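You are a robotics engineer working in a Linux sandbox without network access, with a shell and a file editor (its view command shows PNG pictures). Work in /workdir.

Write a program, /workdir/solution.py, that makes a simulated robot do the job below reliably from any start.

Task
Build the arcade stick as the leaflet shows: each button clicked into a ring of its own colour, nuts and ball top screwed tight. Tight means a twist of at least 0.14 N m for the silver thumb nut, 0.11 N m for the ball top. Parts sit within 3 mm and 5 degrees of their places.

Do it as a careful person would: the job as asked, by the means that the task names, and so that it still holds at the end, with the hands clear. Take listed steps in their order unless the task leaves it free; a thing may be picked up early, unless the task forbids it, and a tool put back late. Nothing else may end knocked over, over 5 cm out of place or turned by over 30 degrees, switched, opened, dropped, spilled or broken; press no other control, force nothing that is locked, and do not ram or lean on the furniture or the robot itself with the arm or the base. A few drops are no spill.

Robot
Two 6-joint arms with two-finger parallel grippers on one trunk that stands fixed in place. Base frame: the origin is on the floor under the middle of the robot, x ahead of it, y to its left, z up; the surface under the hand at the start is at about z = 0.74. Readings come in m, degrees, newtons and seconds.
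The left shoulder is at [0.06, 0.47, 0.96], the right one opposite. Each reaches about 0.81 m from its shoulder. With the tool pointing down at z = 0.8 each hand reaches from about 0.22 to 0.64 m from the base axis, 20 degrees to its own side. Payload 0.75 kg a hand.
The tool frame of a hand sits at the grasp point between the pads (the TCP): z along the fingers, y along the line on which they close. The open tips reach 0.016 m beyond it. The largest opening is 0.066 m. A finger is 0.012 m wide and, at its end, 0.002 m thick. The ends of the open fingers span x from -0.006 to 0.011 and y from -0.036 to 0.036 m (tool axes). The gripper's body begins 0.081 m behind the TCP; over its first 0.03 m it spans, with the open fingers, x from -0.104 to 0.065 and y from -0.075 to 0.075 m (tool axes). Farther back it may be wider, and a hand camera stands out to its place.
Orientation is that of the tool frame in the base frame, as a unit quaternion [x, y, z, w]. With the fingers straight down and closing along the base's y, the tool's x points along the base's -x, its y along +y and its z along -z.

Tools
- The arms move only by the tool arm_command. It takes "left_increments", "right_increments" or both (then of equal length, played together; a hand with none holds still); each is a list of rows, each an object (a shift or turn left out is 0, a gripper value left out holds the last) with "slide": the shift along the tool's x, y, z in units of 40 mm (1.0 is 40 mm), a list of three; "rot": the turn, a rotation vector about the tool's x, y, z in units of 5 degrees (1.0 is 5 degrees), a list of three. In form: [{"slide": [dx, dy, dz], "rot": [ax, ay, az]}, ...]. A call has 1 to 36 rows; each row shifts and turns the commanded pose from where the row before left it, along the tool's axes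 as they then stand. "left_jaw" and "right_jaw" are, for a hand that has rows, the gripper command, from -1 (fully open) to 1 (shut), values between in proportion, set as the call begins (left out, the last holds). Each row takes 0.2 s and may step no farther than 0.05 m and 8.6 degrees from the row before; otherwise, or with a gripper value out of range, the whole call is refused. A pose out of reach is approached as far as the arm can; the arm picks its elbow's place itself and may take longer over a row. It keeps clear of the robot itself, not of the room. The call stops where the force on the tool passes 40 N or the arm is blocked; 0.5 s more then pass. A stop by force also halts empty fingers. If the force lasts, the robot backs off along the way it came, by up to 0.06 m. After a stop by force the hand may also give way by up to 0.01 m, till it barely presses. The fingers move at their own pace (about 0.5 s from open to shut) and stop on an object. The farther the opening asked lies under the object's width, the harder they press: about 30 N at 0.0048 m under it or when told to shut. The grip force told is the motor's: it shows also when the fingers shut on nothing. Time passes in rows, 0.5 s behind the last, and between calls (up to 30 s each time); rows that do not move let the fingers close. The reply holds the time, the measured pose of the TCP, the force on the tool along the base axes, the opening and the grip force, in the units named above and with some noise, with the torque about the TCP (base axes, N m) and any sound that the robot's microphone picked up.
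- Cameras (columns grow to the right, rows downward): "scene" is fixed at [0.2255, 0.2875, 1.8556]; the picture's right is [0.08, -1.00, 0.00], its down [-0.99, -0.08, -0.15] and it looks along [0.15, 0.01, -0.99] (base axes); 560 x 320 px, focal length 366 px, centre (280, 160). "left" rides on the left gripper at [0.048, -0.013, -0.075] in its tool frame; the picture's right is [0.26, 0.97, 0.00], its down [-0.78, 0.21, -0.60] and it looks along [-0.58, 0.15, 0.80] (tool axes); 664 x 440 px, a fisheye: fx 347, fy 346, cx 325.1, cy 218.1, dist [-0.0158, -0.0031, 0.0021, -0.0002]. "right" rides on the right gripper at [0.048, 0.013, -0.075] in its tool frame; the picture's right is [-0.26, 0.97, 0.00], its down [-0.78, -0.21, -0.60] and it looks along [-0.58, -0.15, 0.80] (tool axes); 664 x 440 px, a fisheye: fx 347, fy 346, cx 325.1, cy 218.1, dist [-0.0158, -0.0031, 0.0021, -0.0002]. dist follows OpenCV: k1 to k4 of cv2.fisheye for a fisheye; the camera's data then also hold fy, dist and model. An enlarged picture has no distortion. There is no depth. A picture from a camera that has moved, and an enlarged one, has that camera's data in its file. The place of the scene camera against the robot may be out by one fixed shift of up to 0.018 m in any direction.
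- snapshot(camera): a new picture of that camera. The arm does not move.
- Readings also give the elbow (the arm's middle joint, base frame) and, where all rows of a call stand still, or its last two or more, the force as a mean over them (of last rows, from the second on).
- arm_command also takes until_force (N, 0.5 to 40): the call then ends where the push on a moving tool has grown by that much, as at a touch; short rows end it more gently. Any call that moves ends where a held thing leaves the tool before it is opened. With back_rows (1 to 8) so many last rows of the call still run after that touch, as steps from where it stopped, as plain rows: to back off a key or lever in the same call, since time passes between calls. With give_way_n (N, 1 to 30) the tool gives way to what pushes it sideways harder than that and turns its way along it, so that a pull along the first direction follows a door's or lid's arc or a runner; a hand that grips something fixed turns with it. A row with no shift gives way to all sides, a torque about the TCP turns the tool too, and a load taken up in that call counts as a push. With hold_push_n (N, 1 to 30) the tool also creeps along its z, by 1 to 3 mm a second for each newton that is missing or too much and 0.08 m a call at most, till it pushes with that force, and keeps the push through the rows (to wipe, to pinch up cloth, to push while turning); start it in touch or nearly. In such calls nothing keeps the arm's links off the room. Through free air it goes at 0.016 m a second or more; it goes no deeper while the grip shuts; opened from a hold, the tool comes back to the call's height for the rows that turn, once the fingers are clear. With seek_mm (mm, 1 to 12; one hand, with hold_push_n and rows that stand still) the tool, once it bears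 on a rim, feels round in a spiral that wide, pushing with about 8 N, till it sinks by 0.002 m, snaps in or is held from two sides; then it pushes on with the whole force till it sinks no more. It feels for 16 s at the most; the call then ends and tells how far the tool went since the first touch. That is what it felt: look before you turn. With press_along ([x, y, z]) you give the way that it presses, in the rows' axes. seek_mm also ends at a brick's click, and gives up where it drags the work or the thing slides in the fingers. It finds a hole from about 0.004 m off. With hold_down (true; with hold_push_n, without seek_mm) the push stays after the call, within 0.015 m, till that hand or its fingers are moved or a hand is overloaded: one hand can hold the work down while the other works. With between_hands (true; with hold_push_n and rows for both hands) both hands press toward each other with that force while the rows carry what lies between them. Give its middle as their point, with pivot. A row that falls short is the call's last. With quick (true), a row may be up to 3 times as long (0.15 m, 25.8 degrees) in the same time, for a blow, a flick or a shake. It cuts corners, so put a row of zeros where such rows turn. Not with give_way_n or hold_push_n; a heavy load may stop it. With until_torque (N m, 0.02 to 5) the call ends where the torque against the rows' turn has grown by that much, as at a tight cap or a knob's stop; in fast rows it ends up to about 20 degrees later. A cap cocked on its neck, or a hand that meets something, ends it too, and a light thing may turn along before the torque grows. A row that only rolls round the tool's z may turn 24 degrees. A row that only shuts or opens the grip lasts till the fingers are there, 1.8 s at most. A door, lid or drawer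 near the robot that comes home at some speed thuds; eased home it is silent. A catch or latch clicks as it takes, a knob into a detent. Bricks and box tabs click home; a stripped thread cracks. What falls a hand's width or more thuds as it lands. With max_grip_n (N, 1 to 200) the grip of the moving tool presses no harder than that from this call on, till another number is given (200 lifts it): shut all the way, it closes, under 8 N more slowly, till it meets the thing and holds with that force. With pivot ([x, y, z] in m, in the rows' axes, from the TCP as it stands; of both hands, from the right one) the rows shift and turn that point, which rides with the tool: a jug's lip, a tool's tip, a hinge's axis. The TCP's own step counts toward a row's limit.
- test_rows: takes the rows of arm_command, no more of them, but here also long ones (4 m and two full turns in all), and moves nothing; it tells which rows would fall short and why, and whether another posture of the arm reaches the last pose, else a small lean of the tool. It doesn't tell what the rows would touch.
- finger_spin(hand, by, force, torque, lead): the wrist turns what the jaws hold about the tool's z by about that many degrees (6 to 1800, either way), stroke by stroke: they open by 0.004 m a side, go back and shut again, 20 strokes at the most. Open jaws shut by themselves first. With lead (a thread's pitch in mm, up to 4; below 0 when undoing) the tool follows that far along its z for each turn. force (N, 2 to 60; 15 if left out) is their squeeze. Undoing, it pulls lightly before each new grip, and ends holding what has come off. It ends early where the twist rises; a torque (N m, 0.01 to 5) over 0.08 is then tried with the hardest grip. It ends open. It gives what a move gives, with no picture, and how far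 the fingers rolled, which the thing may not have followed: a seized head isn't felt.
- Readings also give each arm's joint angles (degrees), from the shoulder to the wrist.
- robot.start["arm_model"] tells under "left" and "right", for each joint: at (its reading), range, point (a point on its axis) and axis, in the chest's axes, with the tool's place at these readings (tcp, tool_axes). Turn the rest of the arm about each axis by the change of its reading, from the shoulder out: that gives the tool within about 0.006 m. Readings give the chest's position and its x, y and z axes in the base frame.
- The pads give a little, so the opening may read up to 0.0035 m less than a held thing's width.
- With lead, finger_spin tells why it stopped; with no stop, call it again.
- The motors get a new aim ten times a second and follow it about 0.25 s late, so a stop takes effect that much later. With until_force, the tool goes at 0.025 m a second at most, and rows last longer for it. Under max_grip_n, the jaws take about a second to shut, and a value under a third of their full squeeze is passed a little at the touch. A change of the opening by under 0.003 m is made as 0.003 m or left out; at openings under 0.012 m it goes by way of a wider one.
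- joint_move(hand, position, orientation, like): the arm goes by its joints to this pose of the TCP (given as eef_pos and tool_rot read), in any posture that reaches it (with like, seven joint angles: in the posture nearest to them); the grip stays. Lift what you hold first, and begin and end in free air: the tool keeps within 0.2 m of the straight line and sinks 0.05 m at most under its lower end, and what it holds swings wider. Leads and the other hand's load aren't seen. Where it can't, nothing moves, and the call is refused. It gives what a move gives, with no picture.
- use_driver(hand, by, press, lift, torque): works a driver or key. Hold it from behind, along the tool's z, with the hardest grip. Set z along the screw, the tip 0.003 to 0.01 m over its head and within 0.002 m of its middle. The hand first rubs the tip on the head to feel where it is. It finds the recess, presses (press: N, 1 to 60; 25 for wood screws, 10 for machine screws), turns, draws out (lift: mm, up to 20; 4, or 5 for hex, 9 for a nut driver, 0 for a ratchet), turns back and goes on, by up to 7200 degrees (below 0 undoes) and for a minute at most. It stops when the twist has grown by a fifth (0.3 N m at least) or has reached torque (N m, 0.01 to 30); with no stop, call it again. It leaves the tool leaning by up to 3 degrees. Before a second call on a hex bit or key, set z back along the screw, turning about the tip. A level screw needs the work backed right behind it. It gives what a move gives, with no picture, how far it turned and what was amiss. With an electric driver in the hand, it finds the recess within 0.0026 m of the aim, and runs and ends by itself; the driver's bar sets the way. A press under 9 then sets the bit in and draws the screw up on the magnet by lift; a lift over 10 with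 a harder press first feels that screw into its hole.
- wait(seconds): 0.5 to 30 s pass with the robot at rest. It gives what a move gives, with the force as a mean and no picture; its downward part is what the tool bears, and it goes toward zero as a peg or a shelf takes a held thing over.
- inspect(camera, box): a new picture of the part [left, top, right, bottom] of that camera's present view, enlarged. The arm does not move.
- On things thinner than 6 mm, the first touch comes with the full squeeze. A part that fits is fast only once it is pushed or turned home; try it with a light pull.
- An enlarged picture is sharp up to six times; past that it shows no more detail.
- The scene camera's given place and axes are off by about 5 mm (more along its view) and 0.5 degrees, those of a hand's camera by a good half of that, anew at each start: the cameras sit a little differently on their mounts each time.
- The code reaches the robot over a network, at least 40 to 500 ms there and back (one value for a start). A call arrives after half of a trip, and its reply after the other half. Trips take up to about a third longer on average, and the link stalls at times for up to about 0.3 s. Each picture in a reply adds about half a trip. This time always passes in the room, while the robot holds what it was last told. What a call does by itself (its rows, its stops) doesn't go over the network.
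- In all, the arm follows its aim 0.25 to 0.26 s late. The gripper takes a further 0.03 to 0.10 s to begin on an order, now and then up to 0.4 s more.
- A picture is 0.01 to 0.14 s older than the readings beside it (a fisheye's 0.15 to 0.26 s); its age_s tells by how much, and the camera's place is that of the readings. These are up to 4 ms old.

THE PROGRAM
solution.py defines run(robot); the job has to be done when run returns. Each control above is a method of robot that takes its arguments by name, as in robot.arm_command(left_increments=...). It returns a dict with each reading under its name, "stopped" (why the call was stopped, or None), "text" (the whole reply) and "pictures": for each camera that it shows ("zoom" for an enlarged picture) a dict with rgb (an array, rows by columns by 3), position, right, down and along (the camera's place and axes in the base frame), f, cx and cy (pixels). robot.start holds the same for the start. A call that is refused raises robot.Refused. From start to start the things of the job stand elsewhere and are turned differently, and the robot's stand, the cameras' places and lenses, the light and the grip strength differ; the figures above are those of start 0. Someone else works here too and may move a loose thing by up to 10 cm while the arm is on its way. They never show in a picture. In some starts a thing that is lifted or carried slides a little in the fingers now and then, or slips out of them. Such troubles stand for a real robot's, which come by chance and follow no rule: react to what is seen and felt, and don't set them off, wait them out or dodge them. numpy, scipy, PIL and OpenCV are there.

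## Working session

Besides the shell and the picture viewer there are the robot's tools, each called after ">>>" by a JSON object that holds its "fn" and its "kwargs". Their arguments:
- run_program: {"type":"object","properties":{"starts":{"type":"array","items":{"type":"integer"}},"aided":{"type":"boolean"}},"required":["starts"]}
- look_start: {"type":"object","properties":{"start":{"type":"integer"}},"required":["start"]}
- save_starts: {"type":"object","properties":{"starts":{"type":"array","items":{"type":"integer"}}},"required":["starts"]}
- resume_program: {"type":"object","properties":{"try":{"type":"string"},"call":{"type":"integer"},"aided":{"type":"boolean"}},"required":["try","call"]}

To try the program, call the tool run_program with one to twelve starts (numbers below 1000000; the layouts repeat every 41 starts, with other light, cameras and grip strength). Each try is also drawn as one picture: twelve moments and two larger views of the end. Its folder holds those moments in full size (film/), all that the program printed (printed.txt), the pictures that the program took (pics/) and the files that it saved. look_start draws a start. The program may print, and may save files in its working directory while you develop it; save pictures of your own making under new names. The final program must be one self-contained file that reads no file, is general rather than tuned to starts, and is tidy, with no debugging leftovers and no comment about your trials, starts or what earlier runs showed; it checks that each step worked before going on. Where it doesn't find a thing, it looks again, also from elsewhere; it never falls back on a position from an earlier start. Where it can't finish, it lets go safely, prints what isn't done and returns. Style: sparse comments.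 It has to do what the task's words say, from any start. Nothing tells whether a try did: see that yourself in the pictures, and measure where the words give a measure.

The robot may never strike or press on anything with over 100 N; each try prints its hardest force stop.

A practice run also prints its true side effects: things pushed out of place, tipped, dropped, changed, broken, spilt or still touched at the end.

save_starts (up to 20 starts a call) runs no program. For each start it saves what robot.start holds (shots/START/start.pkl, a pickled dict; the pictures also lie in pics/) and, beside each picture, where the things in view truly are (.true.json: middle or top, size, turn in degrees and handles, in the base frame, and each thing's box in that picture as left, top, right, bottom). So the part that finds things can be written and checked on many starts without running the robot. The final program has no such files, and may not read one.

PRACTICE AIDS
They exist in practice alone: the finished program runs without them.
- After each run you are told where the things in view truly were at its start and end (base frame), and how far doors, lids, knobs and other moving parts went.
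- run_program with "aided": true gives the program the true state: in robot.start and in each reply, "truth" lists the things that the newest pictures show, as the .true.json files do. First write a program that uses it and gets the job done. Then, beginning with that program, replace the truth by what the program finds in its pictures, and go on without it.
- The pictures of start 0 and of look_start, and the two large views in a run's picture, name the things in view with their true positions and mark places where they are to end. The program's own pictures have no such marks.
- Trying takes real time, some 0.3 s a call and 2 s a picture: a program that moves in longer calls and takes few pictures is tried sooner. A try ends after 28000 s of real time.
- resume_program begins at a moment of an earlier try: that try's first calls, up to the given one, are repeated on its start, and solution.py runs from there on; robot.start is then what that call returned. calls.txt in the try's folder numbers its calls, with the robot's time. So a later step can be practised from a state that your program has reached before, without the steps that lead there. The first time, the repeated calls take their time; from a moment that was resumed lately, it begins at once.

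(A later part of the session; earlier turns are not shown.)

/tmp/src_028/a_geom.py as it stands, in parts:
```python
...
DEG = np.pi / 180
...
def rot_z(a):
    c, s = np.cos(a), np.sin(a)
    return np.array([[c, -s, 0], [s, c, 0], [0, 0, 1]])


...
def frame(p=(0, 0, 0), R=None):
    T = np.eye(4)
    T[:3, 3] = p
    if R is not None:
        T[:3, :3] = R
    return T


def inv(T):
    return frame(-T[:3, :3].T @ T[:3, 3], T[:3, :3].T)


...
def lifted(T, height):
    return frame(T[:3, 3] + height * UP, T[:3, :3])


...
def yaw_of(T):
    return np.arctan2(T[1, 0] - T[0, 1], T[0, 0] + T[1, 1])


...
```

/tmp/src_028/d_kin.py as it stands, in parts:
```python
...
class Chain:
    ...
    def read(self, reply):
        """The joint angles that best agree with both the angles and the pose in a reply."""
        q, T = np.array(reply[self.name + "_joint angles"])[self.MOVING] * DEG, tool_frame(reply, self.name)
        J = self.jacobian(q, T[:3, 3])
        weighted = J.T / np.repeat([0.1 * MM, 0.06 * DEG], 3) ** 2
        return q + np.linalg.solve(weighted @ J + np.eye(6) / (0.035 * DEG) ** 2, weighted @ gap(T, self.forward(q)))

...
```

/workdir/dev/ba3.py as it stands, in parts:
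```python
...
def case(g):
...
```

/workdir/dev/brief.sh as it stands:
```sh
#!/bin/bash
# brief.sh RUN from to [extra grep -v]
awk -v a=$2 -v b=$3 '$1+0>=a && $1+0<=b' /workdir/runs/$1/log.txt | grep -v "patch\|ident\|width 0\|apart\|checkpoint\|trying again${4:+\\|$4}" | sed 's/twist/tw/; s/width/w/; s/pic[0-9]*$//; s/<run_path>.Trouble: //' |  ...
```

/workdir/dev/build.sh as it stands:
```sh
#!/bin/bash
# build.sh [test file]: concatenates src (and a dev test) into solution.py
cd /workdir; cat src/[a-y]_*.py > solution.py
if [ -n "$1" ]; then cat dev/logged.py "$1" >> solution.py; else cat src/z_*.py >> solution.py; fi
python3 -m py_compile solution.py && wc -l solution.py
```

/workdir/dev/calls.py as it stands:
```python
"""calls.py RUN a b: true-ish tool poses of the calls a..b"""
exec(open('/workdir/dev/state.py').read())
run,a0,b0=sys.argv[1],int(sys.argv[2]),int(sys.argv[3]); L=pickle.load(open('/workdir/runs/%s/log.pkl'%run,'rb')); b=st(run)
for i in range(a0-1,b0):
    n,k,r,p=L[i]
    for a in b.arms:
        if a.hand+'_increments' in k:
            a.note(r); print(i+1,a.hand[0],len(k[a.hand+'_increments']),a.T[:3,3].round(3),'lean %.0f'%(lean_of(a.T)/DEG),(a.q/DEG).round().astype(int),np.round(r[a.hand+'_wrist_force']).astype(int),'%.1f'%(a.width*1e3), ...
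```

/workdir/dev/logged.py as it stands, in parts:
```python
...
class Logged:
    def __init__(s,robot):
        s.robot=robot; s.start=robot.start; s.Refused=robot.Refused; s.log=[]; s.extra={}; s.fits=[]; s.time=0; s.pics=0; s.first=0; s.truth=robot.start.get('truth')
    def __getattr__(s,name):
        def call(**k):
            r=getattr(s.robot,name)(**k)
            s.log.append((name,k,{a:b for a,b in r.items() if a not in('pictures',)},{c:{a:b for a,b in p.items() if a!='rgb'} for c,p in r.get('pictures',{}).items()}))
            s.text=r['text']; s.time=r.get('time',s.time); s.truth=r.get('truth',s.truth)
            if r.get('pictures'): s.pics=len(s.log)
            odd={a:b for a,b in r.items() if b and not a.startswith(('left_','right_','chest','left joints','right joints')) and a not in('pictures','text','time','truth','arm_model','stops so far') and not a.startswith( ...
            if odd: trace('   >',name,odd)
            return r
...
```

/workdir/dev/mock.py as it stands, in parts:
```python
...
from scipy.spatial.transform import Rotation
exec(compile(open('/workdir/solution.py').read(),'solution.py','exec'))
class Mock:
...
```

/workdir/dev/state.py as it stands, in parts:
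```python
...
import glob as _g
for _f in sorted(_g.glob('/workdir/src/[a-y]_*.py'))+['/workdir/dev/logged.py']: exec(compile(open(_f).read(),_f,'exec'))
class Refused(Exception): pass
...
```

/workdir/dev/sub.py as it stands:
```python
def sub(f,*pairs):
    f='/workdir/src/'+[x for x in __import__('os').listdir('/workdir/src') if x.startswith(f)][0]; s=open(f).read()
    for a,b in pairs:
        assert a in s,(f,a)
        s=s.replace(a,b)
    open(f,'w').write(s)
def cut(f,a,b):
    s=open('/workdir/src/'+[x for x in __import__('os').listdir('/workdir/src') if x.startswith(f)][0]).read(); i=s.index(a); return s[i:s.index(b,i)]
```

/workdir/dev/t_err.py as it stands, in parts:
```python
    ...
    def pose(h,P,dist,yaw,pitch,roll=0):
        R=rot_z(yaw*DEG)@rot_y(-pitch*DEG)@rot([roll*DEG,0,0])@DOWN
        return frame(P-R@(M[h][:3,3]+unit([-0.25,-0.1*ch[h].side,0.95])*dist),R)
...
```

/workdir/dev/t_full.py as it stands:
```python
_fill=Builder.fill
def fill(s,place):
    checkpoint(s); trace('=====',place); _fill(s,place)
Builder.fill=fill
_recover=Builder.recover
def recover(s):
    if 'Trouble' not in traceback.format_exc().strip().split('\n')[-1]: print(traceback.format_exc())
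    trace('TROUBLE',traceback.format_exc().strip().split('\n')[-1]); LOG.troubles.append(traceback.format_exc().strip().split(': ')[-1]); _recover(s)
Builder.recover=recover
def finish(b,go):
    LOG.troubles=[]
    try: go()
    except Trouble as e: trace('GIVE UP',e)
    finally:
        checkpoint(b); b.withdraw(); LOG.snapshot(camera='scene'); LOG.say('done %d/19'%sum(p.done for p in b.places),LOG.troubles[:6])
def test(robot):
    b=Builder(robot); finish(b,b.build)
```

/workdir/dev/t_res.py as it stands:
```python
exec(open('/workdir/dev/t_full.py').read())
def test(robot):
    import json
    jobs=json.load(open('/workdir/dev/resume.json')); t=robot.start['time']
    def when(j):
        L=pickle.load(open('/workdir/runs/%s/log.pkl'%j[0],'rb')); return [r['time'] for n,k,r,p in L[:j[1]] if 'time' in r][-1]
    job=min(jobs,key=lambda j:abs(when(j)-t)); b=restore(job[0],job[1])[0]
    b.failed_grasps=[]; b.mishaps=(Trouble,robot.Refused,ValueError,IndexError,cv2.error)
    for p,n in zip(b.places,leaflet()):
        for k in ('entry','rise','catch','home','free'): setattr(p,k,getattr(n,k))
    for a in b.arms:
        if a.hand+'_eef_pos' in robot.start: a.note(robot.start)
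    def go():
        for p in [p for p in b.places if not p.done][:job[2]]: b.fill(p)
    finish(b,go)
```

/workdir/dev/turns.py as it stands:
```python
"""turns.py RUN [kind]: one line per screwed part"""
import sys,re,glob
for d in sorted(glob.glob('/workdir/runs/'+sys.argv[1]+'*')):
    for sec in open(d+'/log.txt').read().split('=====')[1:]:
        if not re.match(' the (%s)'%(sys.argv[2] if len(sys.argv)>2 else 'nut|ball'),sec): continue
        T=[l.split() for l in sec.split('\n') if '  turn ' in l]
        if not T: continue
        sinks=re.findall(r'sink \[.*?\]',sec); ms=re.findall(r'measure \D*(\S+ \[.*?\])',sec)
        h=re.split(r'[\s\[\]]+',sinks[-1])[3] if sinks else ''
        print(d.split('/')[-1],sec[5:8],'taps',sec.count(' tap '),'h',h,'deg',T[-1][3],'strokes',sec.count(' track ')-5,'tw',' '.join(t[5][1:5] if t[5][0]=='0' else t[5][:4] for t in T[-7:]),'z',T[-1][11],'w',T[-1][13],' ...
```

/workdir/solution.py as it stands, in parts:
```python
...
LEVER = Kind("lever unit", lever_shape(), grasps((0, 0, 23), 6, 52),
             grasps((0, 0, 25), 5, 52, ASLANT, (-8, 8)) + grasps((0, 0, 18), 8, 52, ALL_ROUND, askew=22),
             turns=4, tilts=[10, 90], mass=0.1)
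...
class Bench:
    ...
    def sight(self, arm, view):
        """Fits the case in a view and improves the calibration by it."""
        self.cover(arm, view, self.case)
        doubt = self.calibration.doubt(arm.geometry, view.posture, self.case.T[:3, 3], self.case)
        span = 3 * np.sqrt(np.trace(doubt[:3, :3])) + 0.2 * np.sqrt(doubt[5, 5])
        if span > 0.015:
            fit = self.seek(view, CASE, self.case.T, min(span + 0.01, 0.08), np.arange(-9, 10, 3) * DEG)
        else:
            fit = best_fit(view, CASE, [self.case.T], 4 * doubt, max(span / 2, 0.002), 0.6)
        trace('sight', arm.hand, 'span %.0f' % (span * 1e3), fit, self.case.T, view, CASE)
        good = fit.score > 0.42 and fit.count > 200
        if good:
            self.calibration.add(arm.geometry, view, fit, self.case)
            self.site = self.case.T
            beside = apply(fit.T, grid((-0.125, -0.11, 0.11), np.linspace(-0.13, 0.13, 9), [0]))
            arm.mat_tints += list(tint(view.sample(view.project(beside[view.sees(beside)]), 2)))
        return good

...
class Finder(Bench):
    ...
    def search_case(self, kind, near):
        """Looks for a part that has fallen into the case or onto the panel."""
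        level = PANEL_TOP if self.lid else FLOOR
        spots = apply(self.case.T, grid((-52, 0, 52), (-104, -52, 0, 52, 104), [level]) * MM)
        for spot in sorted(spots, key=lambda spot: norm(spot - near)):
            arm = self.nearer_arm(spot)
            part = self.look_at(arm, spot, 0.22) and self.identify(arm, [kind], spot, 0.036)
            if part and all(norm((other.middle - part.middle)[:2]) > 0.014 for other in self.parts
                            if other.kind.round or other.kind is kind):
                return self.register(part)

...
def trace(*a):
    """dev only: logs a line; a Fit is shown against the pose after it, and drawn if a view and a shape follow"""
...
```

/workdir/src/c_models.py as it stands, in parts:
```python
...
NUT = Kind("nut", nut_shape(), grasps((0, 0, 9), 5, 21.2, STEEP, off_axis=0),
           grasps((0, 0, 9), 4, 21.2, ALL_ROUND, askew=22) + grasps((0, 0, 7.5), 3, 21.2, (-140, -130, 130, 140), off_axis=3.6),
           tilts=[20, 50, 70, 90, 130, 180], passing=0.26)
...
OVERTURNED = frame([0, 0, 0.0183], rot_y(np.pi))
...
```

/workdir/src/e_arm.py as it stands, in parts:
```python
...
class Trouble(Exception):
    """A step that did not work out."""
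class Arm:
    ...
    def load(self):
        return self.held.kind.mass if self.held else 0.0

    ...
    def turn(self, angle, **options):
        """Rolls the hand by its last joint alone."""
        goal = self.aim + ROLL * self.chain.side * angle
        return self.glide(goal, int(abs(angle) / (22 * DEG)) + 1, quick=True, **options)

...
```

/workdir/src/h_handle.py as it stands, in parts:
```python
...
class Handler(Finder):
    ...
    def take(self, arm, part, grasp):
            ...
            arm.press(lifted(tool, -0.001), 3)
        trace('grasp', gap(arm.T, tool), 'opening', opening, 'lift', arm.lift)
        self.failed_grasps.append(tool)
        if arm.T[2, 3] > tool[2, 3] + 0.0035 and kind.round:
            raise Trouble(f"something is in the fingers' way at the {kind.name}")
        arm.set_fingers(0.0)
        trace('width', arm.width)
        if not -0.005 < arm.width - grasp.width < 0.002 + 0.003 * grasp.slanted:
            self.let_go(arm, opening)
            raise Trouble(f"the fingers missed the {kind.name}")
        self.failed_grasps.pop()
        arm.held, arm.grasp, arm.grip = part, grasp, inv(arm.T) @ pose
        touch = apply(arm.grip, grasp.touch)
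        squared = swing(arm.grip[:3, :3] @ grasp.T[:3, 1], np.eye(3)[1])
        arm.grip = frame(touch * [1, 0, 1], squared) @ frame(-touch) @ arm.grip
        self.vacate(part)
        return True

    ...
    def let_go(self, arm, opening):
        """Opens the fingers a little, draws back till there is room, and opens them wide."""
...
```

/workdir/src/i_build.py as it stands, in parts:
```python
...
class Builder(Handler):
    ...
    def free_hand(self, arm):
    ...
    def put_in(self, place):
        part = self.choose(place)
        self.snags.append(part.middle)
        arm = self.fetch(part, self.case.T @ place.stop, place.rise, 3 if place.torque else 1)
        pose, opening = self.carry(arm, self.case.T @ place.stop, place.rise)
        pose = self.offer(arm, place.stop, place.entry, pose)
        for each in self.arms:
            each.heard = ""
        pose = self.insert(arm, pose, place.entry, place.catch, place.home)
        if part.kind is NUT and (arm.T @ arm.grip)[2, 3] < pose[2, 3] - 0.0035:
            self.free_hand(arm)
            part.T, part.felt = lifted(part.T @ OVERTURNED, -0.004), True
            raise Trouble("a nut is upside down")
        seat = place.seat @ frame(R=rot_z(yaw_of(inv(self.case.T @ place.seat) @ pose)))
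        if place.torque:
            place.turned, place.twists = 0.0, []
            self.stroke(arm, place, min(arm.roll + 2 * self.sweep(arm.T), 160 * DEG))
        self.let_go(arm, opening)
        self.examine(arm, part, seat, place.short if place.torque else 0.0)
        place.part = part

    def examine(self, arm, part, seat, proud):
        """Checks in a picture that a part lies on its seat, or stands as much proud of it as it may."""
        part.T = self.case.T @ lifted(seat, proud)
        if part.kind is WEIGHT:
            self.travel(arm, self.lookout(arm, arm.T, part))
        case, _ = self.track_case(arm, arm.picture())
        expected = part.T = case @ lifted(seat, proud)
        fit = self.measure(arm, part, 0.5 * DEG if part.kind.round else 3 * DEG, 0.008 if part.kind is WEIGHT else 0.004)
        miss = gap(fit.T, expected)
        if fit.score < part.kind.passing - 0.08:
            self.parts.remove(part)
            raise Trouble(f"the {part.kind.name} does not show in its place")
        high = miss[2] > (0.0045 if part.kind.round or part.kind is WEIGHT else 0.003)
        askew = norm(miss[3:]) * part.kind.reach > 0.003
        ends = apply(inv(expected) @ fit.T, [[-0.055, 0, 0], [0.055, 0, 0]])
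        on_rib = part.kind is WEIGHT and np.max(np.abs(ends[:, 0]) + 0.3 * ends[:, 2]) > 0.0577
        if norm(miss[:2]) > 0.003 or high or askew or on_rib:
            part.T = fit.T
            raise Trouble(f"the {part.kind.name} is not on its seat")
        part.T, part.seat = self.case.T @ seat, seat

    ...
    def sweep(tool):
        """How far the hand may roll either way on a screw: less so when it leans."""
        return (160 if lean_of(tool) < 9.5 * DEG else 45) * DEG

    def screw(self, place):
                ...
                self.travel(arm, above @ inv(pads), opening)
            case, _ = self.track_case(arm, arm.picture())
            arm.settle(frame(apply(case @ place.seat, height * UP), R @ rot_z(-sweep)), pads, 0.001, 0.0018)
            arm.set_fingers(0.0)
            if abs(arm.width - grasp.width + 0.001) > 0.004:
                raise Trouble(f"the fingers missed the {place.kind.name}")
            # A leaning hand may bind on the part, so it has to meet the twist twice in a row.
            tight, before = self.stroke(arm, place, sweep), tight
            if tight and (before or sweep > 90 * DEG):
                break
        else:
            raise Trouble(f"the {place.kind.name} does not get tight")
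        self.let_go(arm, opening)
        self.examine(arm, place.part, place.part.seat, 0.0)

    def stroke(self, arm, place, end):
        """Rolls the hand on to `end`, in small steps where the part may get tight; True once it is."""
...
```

```bash
cd /workdir; cat > /tmp/dz.py <<'E'
import pickle,glob,re,numpy as np
out=[]
for d in sorted(glob.glob('/workdir/runs/02[689]_start*')):
    L=pickle.load(open(d+'/log.pkl','rb'))
    for sec in open(d+'/log.txt').read().split('=====')[1:]:
        if not sec.startswith(' the nut'): continue
        lines=sec.split('\n'); last=None
        for j,l in enumerate(lines):
            if '  sink ' in l: last=l
            if '  turn ' in l and last:
                k=j
                while '  turn ' in lines[k+1]: k+=1
                c0=int(last.split()[0]); c1=int(lines[k].split()[0]); h=float(re.split(r'[\s\[\]]+',last.split('sink')[1])[3])
                hand=[h_ for h_ in('left','right') if h_+'_increments' in L[c1-1][1]][0]
                dz=(L[c1-1][2][hand+'_eef_pos'][2]-L[c0-1][2][hand+'_eef_pos'][2])*1e3
                out.append((round(h+dz,1),h,d.split('/')[-1])); last=None
out.sort(); print(len(out),out[:9],out[-3:],np.median([o[0] for o in out]))
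E
python3 /tmp/dz.py
```

```text
85 [(-9.3, 0.4, '029_start19'), (-7.2, -4.9, '026_start13'), (-4.7, -1.5, '026_start11'), (-4.5, -0.7, '026_start13'), (-4.3, -0.4, '028_start9'), (-4.0, -0.6, '026_start8'), (-3.7, -0.9, '028_start13'), (-3.6, -1.2, '026_start1'), (-3.6, -1.0, '026_start3')] [(-0.6, 0.2, '028_start6'), (-0.6, 1.3, '026_start13'), (-0.5, 0.2, '026_start2')] -2.0
```

```bash
cd /workdir; for r in 026 028; do python3 dev/turns.py $r; done | awk '{print $8, $2}' | sort -n | tail -7 | tr '\n' ';'; cat > /tmp/ed.py <<'E'
exec(open('/workdir/dev/sub.py').read())
old=cut('i_','        if part.kind is NUT and (arm.T @ arm.grip)[2, 3] < pose','        self.let_go(arm, opening)\n        self.examine(arm, part, seat')
sub('i_',(old,'''        seat = place.seat @ frame(R=rot_z(yaw_of(inv(self.case.T @ place.seat) @ pose)))
        if place.torque:
            self.start_thread(arm, place, pose)
'''),
('''    def examine(self, arm, part, seat, proud):''','''    def start_thread(self, arm, place, pose):
        """Gives the first turn. A nut that is upside down sinks on over the stud."""
        place.turned, place.twists = 0.0, []
        before = (arm.T @ arm.grip)[2, 3]
        self.stroke(arm, place, min(arm.roll + 2 * self.sweep(arm.T), 160 * DEG))
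        if place.kind is NUT and min(before - 0.0025, (arm.T @ arm.grip)[2, 3]) < pose[2, 3] - 0.006:
            arm.turn(-place.turned)
            self.take_back(arm, place)

    def take_back(self, arm, place):
        """Puts away the held part, which has not caught its thread."""
        part = arm.held
        place.part = part.seat = None
        self.free_hand(arm)
        if part.kind is NUT:
            part.T, part.felt = lifted(part.T @ OVERTURNED, -0.004), True
        raise Trouble(f"the {part.kind.name} does not catch its thread")

    def examine(self, arm, part, seat, proud):'''),
('''            if tight and (before or sweep > 90 * DEG):
                break
''','''            if tight and (before or sweep > 90 * DEG):
                break
            if place.turned > 3800 * DEG and not tight:
                arm.held, arm.grasp, arm.grip = place.part, grasp, inv(arm.T) @ place.part.T
                self.take_back(arm, place)
'''))
E
python3 /tmp/ed.py; dev/build.sh dev/t_res.py
```

```text
2192 nut;2196 nut;2204 nut;2207 nut;2211 nut;2240 nut;2249 nut;2381 solution.py
```

```bash
cd /workdir; sed -i 's/place.turned > 3800 \* DEG/place.turned > 3200 * DEG/' src/i_build.py; python3 - <<'E'
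s=open('/workdir/dev/logged.py').read()
s=s.replace("        def call(**k):\n","        def call(**k):\n            if len(s.log)==s.budget: s.budget=-1; raise TimeoutError('dev call budget')\n").replace("s.pics=0;","s.pics=0; s.budget=2700;",1)
open('/workdir/dev/logged.py','w').write(s)
s=open('/workdir/dev/t_res.py').read()
s=s.replace("    b.failed_grasps=[];","    robot.budget=400+150*job[2]; b.failed_grasps=[];")
open('/workdir/dev/t_res.py','w').write(s)
E
grep -n budget dev/logged.py | cut -c1-120; for r in runs/028_start*; do tail -1 $r/log.txt | cut -c1-12; done | tr '\n' ' '; dev/build.sh dev/t_res.py
```

```text
22:        s.robot=robot; s.start=robot.start; s.Refused=robot.Refused; s.log=[]; s.extra={}; s.fits=[]; s.time=0; s.pic
25:            if len(s.log)==s.budget: s.budget=-1; raise TimeoutError('dev call budget')
1337 2227s c 1613 2085s c 2421 3961s c 1474 2011s c 1362 1967s c 1354 1996s c 1009 1445s c 1499 1852s c 1445 1743s c 1725 2584s c 1439 1805s c 1602 2638s c 2382 solution.py
```

>>> {"fn": "resume_program", "kwargs": {"try": "028_start19", "call": 1009, "aided": true}}

```text
start 19: the program ran to its end; ended at 2441 s after 552 calls; force stops 0; side effects: as nut0 on the floor; picture: runs/030_start19/film.png
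truly, at the start (base frame, m): steel weight middle [0.603, 0.193, 0.756], turned -92.0 degrees; encoder board middle [0.533, 0.416, 0.755], turned -25.0 degrees; lever unit middle [0.536, 0.539, 0.794], turned 93.0 degrees; button panel middle [0.405, 0.528, 0.772], turned -90.0 degrees; dust washer middle [0.57, 0.028, 0.761], turned 90.0 degrees; shaft sleeve middle [0.437, -0.186, 0.762], turned -38.0 degrees; silver thumb nut middle [0.634, -0.203, 0.751], turned -163.0 degrees; silver thumb nut middle [0.559, -0.027, 0.755], turned -26.0 degrees; silver thumb nut middle [0.508, -0.074, 0.755], turned 19.0 degrees; silver thumb nut middle [0.459, -0.098, 0.755], turned 116.0 degrees; red arcade button middle [0.493, -0.203, 0.763], turned 10.0 degrees; red arcade button middle [0.323, -0.089, 0.763], turned -35.0 degrees; yellow arcade button middle [0.271, 0.079, 0.756], turned -52.0 degrees; yellow arcade button middle [0.395, -0.142, 0.763], turned 174.0 degrees; green arcade button middle [0.345, -0.157, 0.763], turned 90.0 degrees; green arcade button middle [0.439, 0.034, 0.763], turned -177.0 degrees
truly, at the end (base frame, m): steel weight middle [0.408, 0.188, 0.762], turned 90.0 degrees; encoder board middle [0.474, 0.189, 0.765], turned -90.0 degrees; lever unit middle [0.441, 0.306, 0.8], turned 0.0 degrees; button panel middle [0.441, 0.229, 0.802], turned -90.0 degrees; dust washer middle [0.57, 0.028, 0.761], turned 90.0 degrees; shaft sleeve middle [0.437, -0.186, 0.762], turned -38.0 degrees; silver thumb nut middle [0.375, 0.345, 0.811], turned 48.0 degrees; silver thumb nut middle [0.374, 0.113, 0.811], turned -8.0 degrees; silver thumb nut middle [0.507, 0.345, 0.811], turned 152.0 degrees; red arcade button middle [0.493, -0.203, 0.763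], turned 10.0 degrees; red arcade button middle [0.323, -0.089, 0.763], turned -35.0 degrees; yellow arcade button middle [0.271, 0.079, 0.756], turned -52.0 degrees; yellow arcade button middle [0.395, -0.142, 0.763], turned 174.0 degrees; green arcade button middle [0.345, -0.157, 0.763], turned 90.0 degrees; green arcade button middle [0.439, 0.034, 0.763], turned -177.0 degrees; blue arcade button middle [0.561, -0.119, 0.763], turned -180.0 degrees
done 7/19 ['the nut does not catch its thread', 'the held thing left the tool; the commanded pose is now the measured one', 'the nut cannot be brought to its place', 'the nut cannot be brought to its place', 'the nut cannot be brought to its place', 'the nut cannot be brought to its place']
~~^^^^^^^^^^^^^^^^^^^^^^^^^^^^^^^^^^^^^^^^^^^^^^^^^^^^^^^^^^^^^^^^^^
  File "solution.py", line 2330, in call
    if len(s.log)==s.budget: s.budget=-1; raise TimeoutError('dev call budget')
                                          ^^^^^^^^^^^^^^^^^^^^^^^^^^^^^^^^^^^^^
TimeoutError: dev call budget

real 1254 s, sim 2441 s
```

```bash
cd /workdir; dev/brief.sh 030_start19 0 170 "track\|survey\|^  *[0-9]* *[0-9]*s grip" | cut -c1-135 | head -50; cat > dev/tr.py <<'E'
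"""tr.py RUN name a b [x y]: true places (when changed) of the named thing nearest to x y"""
import pickle,sys,numpy as np
L=pickle.load(open('/workdir/runs/%s/log.pkl'%sys.argv[1],'rb')); last=None; seen={}
for i,(n,k,r,p) in enumerate(L[:int(sys.argv[4])]):
    T=[x for x in r.get('truth',[]) if sys.argv[2] in x['name']]
    now=[(tuple(x['centre']),x['tilt']) for x in T]
    if last is not None and i+1>=int(sys.argv[3]):
        new=[t for t in now if all(np.abs(np.subtract(t[0],o[0])).max()>0.0025 or abs(t[1]-o[1])>4 for o in last)]
        if new: print(i+1,*new,end='; '); last=now if len(now)>=len(last) else last+new
    elif T: last=now
E
python3 dev/tr.py 030_start19 nut 25 140 | cut -c1-1500
```

```text
0  ===== the nut at (66, -116) mm in the case
0  route nut left [0. 0. 0.] [0.308 0.402 0.745] [0.505 0.118 0.808] 0.8258
2  measure nut 0.36/203 [-0.4 0.4 -1.6 0. 0.2 -0. ]
6  grasp [ 0.7 -0.3 -0.1 -0. -0.2 0.4] opening 0.0332 lift 1.6
16  tap [-0. -0.] [ 0.6078 -0.0905]
    6 sinks -> [ 0.2  0.  -4.7  0.  -0.3  0.3] 0.5
    1 turns -> 153 tw 0.042 lag 0.53 drift 1.0 z 6.3 w 19.9 lift 6.0
33  TROUBLE the nut does not catch its thread
39  route nut left [ 0. 130. 0.] [0.311 0.329 0.761] [0.315 0.406 0.757] relay 105 21.02
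41  measure nut 0.43/271 [-1.3 -1.2 -0.2 1.3 -0.7 2.4]
51  grasp [ 0.2 0.8 -0.8 0.2 0.1 -0. ] opening 0.0332 lift 10.8
55  > arm_command {'stopped': 'stopped in row 14 (left hand): the held thing left the tool; the commanded pose is n
55  TROUBLE the left arm was stopped on its way: stopped in row 14 (left hand): the held thing left the tool; the c
56  > arm_command {'heard': 'thud'}
57  > arm_command {'heard': 'thud'}
131  route nut left [ -0. -140. -0.] [0.437 0.311 0.816] [0.302 0.408 0.757] relay 105 20.73
133  measure nut 0.50/140 [ 0. 0.5 -5.5 2.4 1.6 4.5]
139  TROUBLE the nut cannot be brought to its place
Traceback  recent call last):
File  line 2062, in fill
self.put_in(place) 
~~~~~~~~~~~^^^^^^^ 
File  line 2159, in put_in
arm  self.fetch(part, self.case.T @ place.stop, place.rise, 3 if place.torque else 1)
File  line 1929, in fetch
arm,  place = self.next_move(part, goal, rise, fussy, drag)
~~~~~~~~~~~~~~^^^^^^^^^^^^^^^^^^^^^^^^^^^^^^^ 
File  line 1756, in next_move
raise  {kind.name} cannot be brought to its place")
the  cannot be brought to its place
 
During  of the above exception, another exception occurred:
 
Traceback  recent call last):
File  line 2356, in run
try: 
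~~~~^^^ 
File  line 2382, in test
finish(b,go) 
~~~~~~^^^^^^ 
File  line 12, in finish
File  line 2381, in go
for  in [p for p in b.places if not p.done][:job[2]]: b.fill(p)
~~~~~~^^^ 
File  line 3, in fill
File  line 2071, in fill
self.recover() 
~~~~~~~~~~~~^^ 
File  line 8, in recover
File  line 2078, in recover
25 ((0.506, 0.113, 0.858), 178); 26 ((0.315, 0.326, 0.778), 178); 28 ((0.316, 0.327, 0.764), 179); 29 ((0.317, 0.327, 0.759), 179); 31 ((0.316, 0.327, 0.755), 180); 53 ((0.315, 0.325, 0.773), 179); 55 ((0.247, 0.372, 0.75), 82); 56 ((0.369, 0.076, 0.065), 33); 57 ((0.663, -0.307, 0.008), 13); 58 ((0.665, -0.307, 0.007), 0); 
```

```bash
cd /workdir; python3 dev/calls.py 030_start19 46 56 | cut -c1-120; awk '$1>=51 && $1<=55' runs/030_start19/log.txt | cut -c1-120 | head -6; python3 dev/calls.py 028_start19 575 583 | cut -c1-120;  awk '$1>=568 && $1<=582' runs/028_start19/log.txt | grep -v "patch\|ident" | cut -c1-120 | head -8; ls runs/030_start19/pics | grep png | head -14 | tr '\n' ' '
```

```text
46 l 2 [0.307 0.32  0.764] lean 52 [ 59  36 122 -47  62 160] [ 0 -1  0] 32.9 
47 l 1 [0.306 0.322 0.764] lean 52 [ 59  36 122 -47  62 159] [ 0 -1  1] 32.9 
48 l 1 [0.306 0.323 0.764] lean 52 [ 59  36 122 -47  62 160] [0 1 3] 32.9 
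49 l 1 [0.307 0.322 0.763] lean 52 [ 59  36 122 -47  62 160] [ 0 -1  4] 32.9 
50 l 1 [0.307 0.322 0.763] lean 52 [ 59  36 122 -47  62 160] [-1  0  5] 32.9 
51 l 1 [0.307 0.322 0.763] lean 52 [ 59  36 122 -47  62 160] [ 1  0 11] 32.9 
52 l 3 [0.307 0.322 0.763] lean 51 [ 59  36 122 -47  62 159] [ 1  0 10] 20.1 
53 l 6 [0.306 0.319 0.782] lean 51 [ 59  32 123 -46  63 157] [ 1 -1 -3] 20.1 
55 l 21 [0.317 0.405 0.831] lean 35 [ -1  19 122  23  68  32] [-2  0  0] 0.0 STOP
56 l 1 [0.317 0.405 0.831] lean 36 [ -1  19 121  24  68  32] [-1  0  0] 0.0 
  51 1522s grasp [ 0.2  0.8 -0.8  0.2  0.1 -0. ] opening 0.0332 lift 10.8
  52 1523s width 0.0201
  54 1525s grip nut 0.48/203 [ 0.6  0.7 -0.8 -1.   0.4  0.9] pic54
  55 1528s    > arm_command {'stopped': 'stopped in row 14 (left hand): the held thing left the tool; the commanded pose
  55 1528s TROUBLE <run_path>.Trouble: the left arm was stopped on its way: stopped in row 14 (left hand): the held thin
576 r 2 [ 0.631 -0.21   0.793] lean 17 [20 58 48 12 60 10] [-5 -1  0] 32.9 
577 r 5 [ 0.635 -0.204  0.769] lean 17 [21 63 44 12 60 10] [-4 -1  1] 32.9 
578 r 2 [ 0.637 -0.203  0.761] lean 17 [21 64 43 12 60  9] [-2 -1  1] 32.9 
579 r 3 [ 0.638 -0.201  0.761] lean 18 [21 64 43 12 59  9] [2 1 4] 20.3 
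580 r 6 [ 0.636 -0.201  0.78 ] lean 17 [21 62 43 12 61 10] [ 0  1 -2] 20.3 
582 r 23 [ 0.577 -0.118  0.816] lean 22 [31 51 59 11 51  6] [-3 -2 -1] 0.0 STOP
583 r 1 [ 0.577 -0.118  0.816] lean 22 [31 51 59 11 51  6] [-3 -1  0] 0.0 
 571  794s track left 0.74/952 [ 0.6 -0.4  1.  -0.  -0.   0.1] pic571
 571  794s route nut right [  0. -60.   0.] [ 0.629 -0.201  0.746] [0.379 0.042 0.746] relay 49 9.334
 574  801s measure nut 0.45/235 [ 0.5  1.2 -3.9  3.   4.5  3.6] pic574
 578  807s grasp [ 0.2 -0.7  0.5 -0.2 -0.1  0.4] opening 0.0332 lift 0.6
 579  808s width 0.0203
 581  810s grip nut 0.33/183 [ 0.8  0.3  0.5  0.6 -2.  -1. ] pic581
 582  813s    > arm_command {'stopped': 'stopped in row 8 (right hand): the held thing left the tool; the commanded pose
 582  813s TROUBLE <run_path>.Trouble: the right arm was stopped on its way: stopped in row 8 (right hand): the held thi
1071_zoom.png 1073_zoom.png 1074_left.png 1080_left.png 1082_left.png 1083_left.png 1085_left.png 1099_left.png 1111_zoom.png 1113_zoom.png 1114_left.png 1126_left.png 1133_zoom.png 1135_left.png 
```

```bash
cd /workdir; cat > /tmp/ed.py <<'E'
exec(open('/workdir/dev/sub.py').read())
sub('g_',("if other.kind.round or other.kind is kind):","if other.kind.round or other.kind in (kind, LEVER)):"))
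E
python3 /tmp/ed.py; cat > dev/final.py <<'E'
"""builds the final solution.py: all of src without the trace lines"""
import glob,re,ast,sys
text=''.join(open(f).read() for f in sorted(glob.glob('/workdir/src/[a-z]_*.py')))
text=''.join(l for l in text.splitlines(True) if not l.lstrip().startswith('trace('))
tree=ast.parse(text); assert 'trace(' not in text.replace('np.trace(','')
open(sys.argv[1] if len(sys.argv)>1 else '/workdir/solution.py','w').write(text)
print(text.count('\n'),'lines; long:',[(i+1,len(l)) for i,l in enumerate(text.split('\n')) if len(l)>120])
words=re.findall(r'[A-Za-z_]\w*',text)
defs={n.name for n in ast.walk(tree) if isinstance(n,(ast.FunctionDef,ast.ClassDef))}|{n.id for n in ast.walk(tree) if isinstance(n,ast.Name) and isinstance(n.ctx,ast.Store)}|{n.attr for n in ast.walk(tree) if isinstance(n,ast.Attribute) and isinstance(n.ctx,ast.Store)}
print('named once:',[d for d in defs if words.count(d)==1])
for f in ast.walk(tree):
    if isinstance(f,ast.FunctionDef):
        st={n.id for n in ast.walk(f) if isinstance(n,ast.Name) and isinstance(n.ctx,ast.Store)}|{a.arg for a in f.args.args}; ld={n.id for n in ast.walk(f) if isinstance(n,ast.Name) and isinstance(n.ctx,ast.Load)}
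        if st-ld-{'_','self','cls'}: print('unused in',f.name,st-ld-{'_','self','cls'})
E
python3 dev/final.py /tmp/final.py; awk 'length>120{print NR": "$0}' /tmp/final.py; cat src/a_geom.py
```

```text
2292 lines; long: [(401, 122), (679, 128), (685, 129), (1466, 121), (1657, 127), (1880, 122), (1956, 121), (2174, 121)]
named once: ['on_level', 'run', 'skew', '__str__']
401:         trust = np.clip((contrast - 0.06) / 0.35, 0, 1) * (0.5 + 0.5 * contrast / (contrast.max(1, keepdims=True) + 1e-6))
679:            grasps((0, 0, 9), 4, 21.2, ALL_ROUND, askew=22) + grasps((0, 0, 7.5), 3, 21.2, (-140, -130, 130, 140), off_axis=3.6),
685:               grasps((0, 0, 1.5), 1.4, 40, (-40, -30, -20, -12), off_axis=7.1, drawback=5), turns=48, tilts=[15], stands=[0.012])
1466:         self.levels[Terrain.index(eye + rays * ((level - eye[2]) / rays[:, 2])[:, None])] = np.where(busy, np.nan, level)
1657:             costs += 4 * (np.linalg.norm(apart[:, :3, 3], axis=1) < 0.012) * (apart[:, 1, 1] ** 2 * apart[:, 2, 2] ** 6 > 0.85)
1880:             _, pose, opening = self.easiest(arm, part.kind, raised, tip @ tool, arm.grasp.width, leeways, rise, allowance)
1956:         """Taps round the likeliest spots till the part goes into its guide and sinks to less than `home` over `pose`."""
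2174:         fit = self.measure(arm, part, 0.5 * DEG if part.kind.round else 3 * DEG, 0.008 if part.kind is WEIGHT else 0.004)
"""Builds the arcade stick with two soft arms, guided by model fits in the cameras' pictures."""
import contextlib
import functools
import itertools

import cv2
import numpy as np
from scipy import ndimage
from scipy.linalg import block_diag
from scipy.spatial import ConvexHull
from scipy.spatial.transform import Rotation

MM = 1e-3
DEG = np.pi / 180
UP = np.array([0.0, 0.0, 1.0])
DOWN = np.diag([-1.0, 1.0, -1.0])
HANDS = ("left", "right")


# ---------------------------------------------------------------- geometry

def unit(v):
    v = np.asarray(v, float)
    return v / np.maximum(np.linalg.norm(v, axis=-1, keepdims=True), 1e-12)


def norm(v):
    return float(np.linalg.norm(v))


def rot(vector):
    return cv2.Rodrigues(np.asarray(vector, float))[0]


def rotvec(R):
    return Rotation.from_matrix(R[:3, :3]).as_rotvec()


def rot_y(a):
    c, s = np.cos(a), np.sin(a)
    return np.array([[c, 0, s], [0, 1, 0], [-s, 0, c]])


def rot_z(a):
    c, s = np.cos(a), np.sin(a)
    return np.array([[c, -s, 0], [s, c, 0], [0, 0, 1]])


def wrap(a, period=2 * np.pi):
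    return (a + period / 2) % period - period / 2


def frame(p=(0, 0, 0), R=None):
    T = np.eye(4)
    T[:3, 3] = p
    if R is not None:
        T[:3, :3] = R
    return T


def inv(T):
    return frame(-T[:3, :3].T @ T[:3, 3], T[:3, :3].T)


def apply(T, P):
    return np.asarray(P, float) @ T[:3, :3].T + T[:3, 3]


def nudged(T, step):
    """T shifted by step[:3] and turned about its own origin by step[3:], in outer axes."""
    return frame(T[:3, 3] + step[:3], rot(step[3:]) @ T[:3, :3])


def gap(T, T0):
    """The step that nudges T0 onto T."""
    return np.r_[T[:3, 3] - T0[:3, 3], rotvec(T[:3, :3] @ T0[:3, :3].T)]


def lifted(T, height):
    return frame(T[:3, 3] + height * UP, T[:3, :3])


def backed(T, distance):
    return T @ frame([0, 0, -distance])


def yaw_of(T):
    return np.arctan2(T[1, 0] - T[0, 1], T[0, 0] + T[1, 1])


def tilt_of(T):
    return np.arccos(np.clip(T[2, 2], -1, 1))


def lean_of(tool):
    return np.pi - tilt_of(tool)


def swing(a, b):
    """The shortest rotation that takes direction a to direction b."""
    axis = np.cross(a, b)
    if norm(axis) < 1e-9:
        axis = np.cross(a, [0.36, 0.48, 0.8])
    return rot(unit(axis) * np.arctan2(norm(np.cross(a, b)), np.dot(a, b)))


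def skew(v):
    return np.array([[0, -v[2], v[1]], [v[2], 0, -v[0]], [-v[1], v[0], 0]])


def spread(*sigmas):
    return np.diag(np.square(sigmas))


def camera_frame(picture):
    axes = np.c_[picture["right"], picture["down"], picture["along"]]
    return frame(picture["position"], Rotation.from_matrix(axes).as_matrix())


def tool_frame(reply, hand):
    return frame(reply[hand + "_eef_pos"], Rotation.from_quat(reply[hand + "_tool_rot"]).as_matrix())


def ring(count):
    a = np.arange(count) * 2 * np.pi / count
    return np.c_[np.cos(a), np.sin(a), np.zeros(count)]


def grid(*axes):
    return np.array(list(itertools.product(*axes)), float)
```

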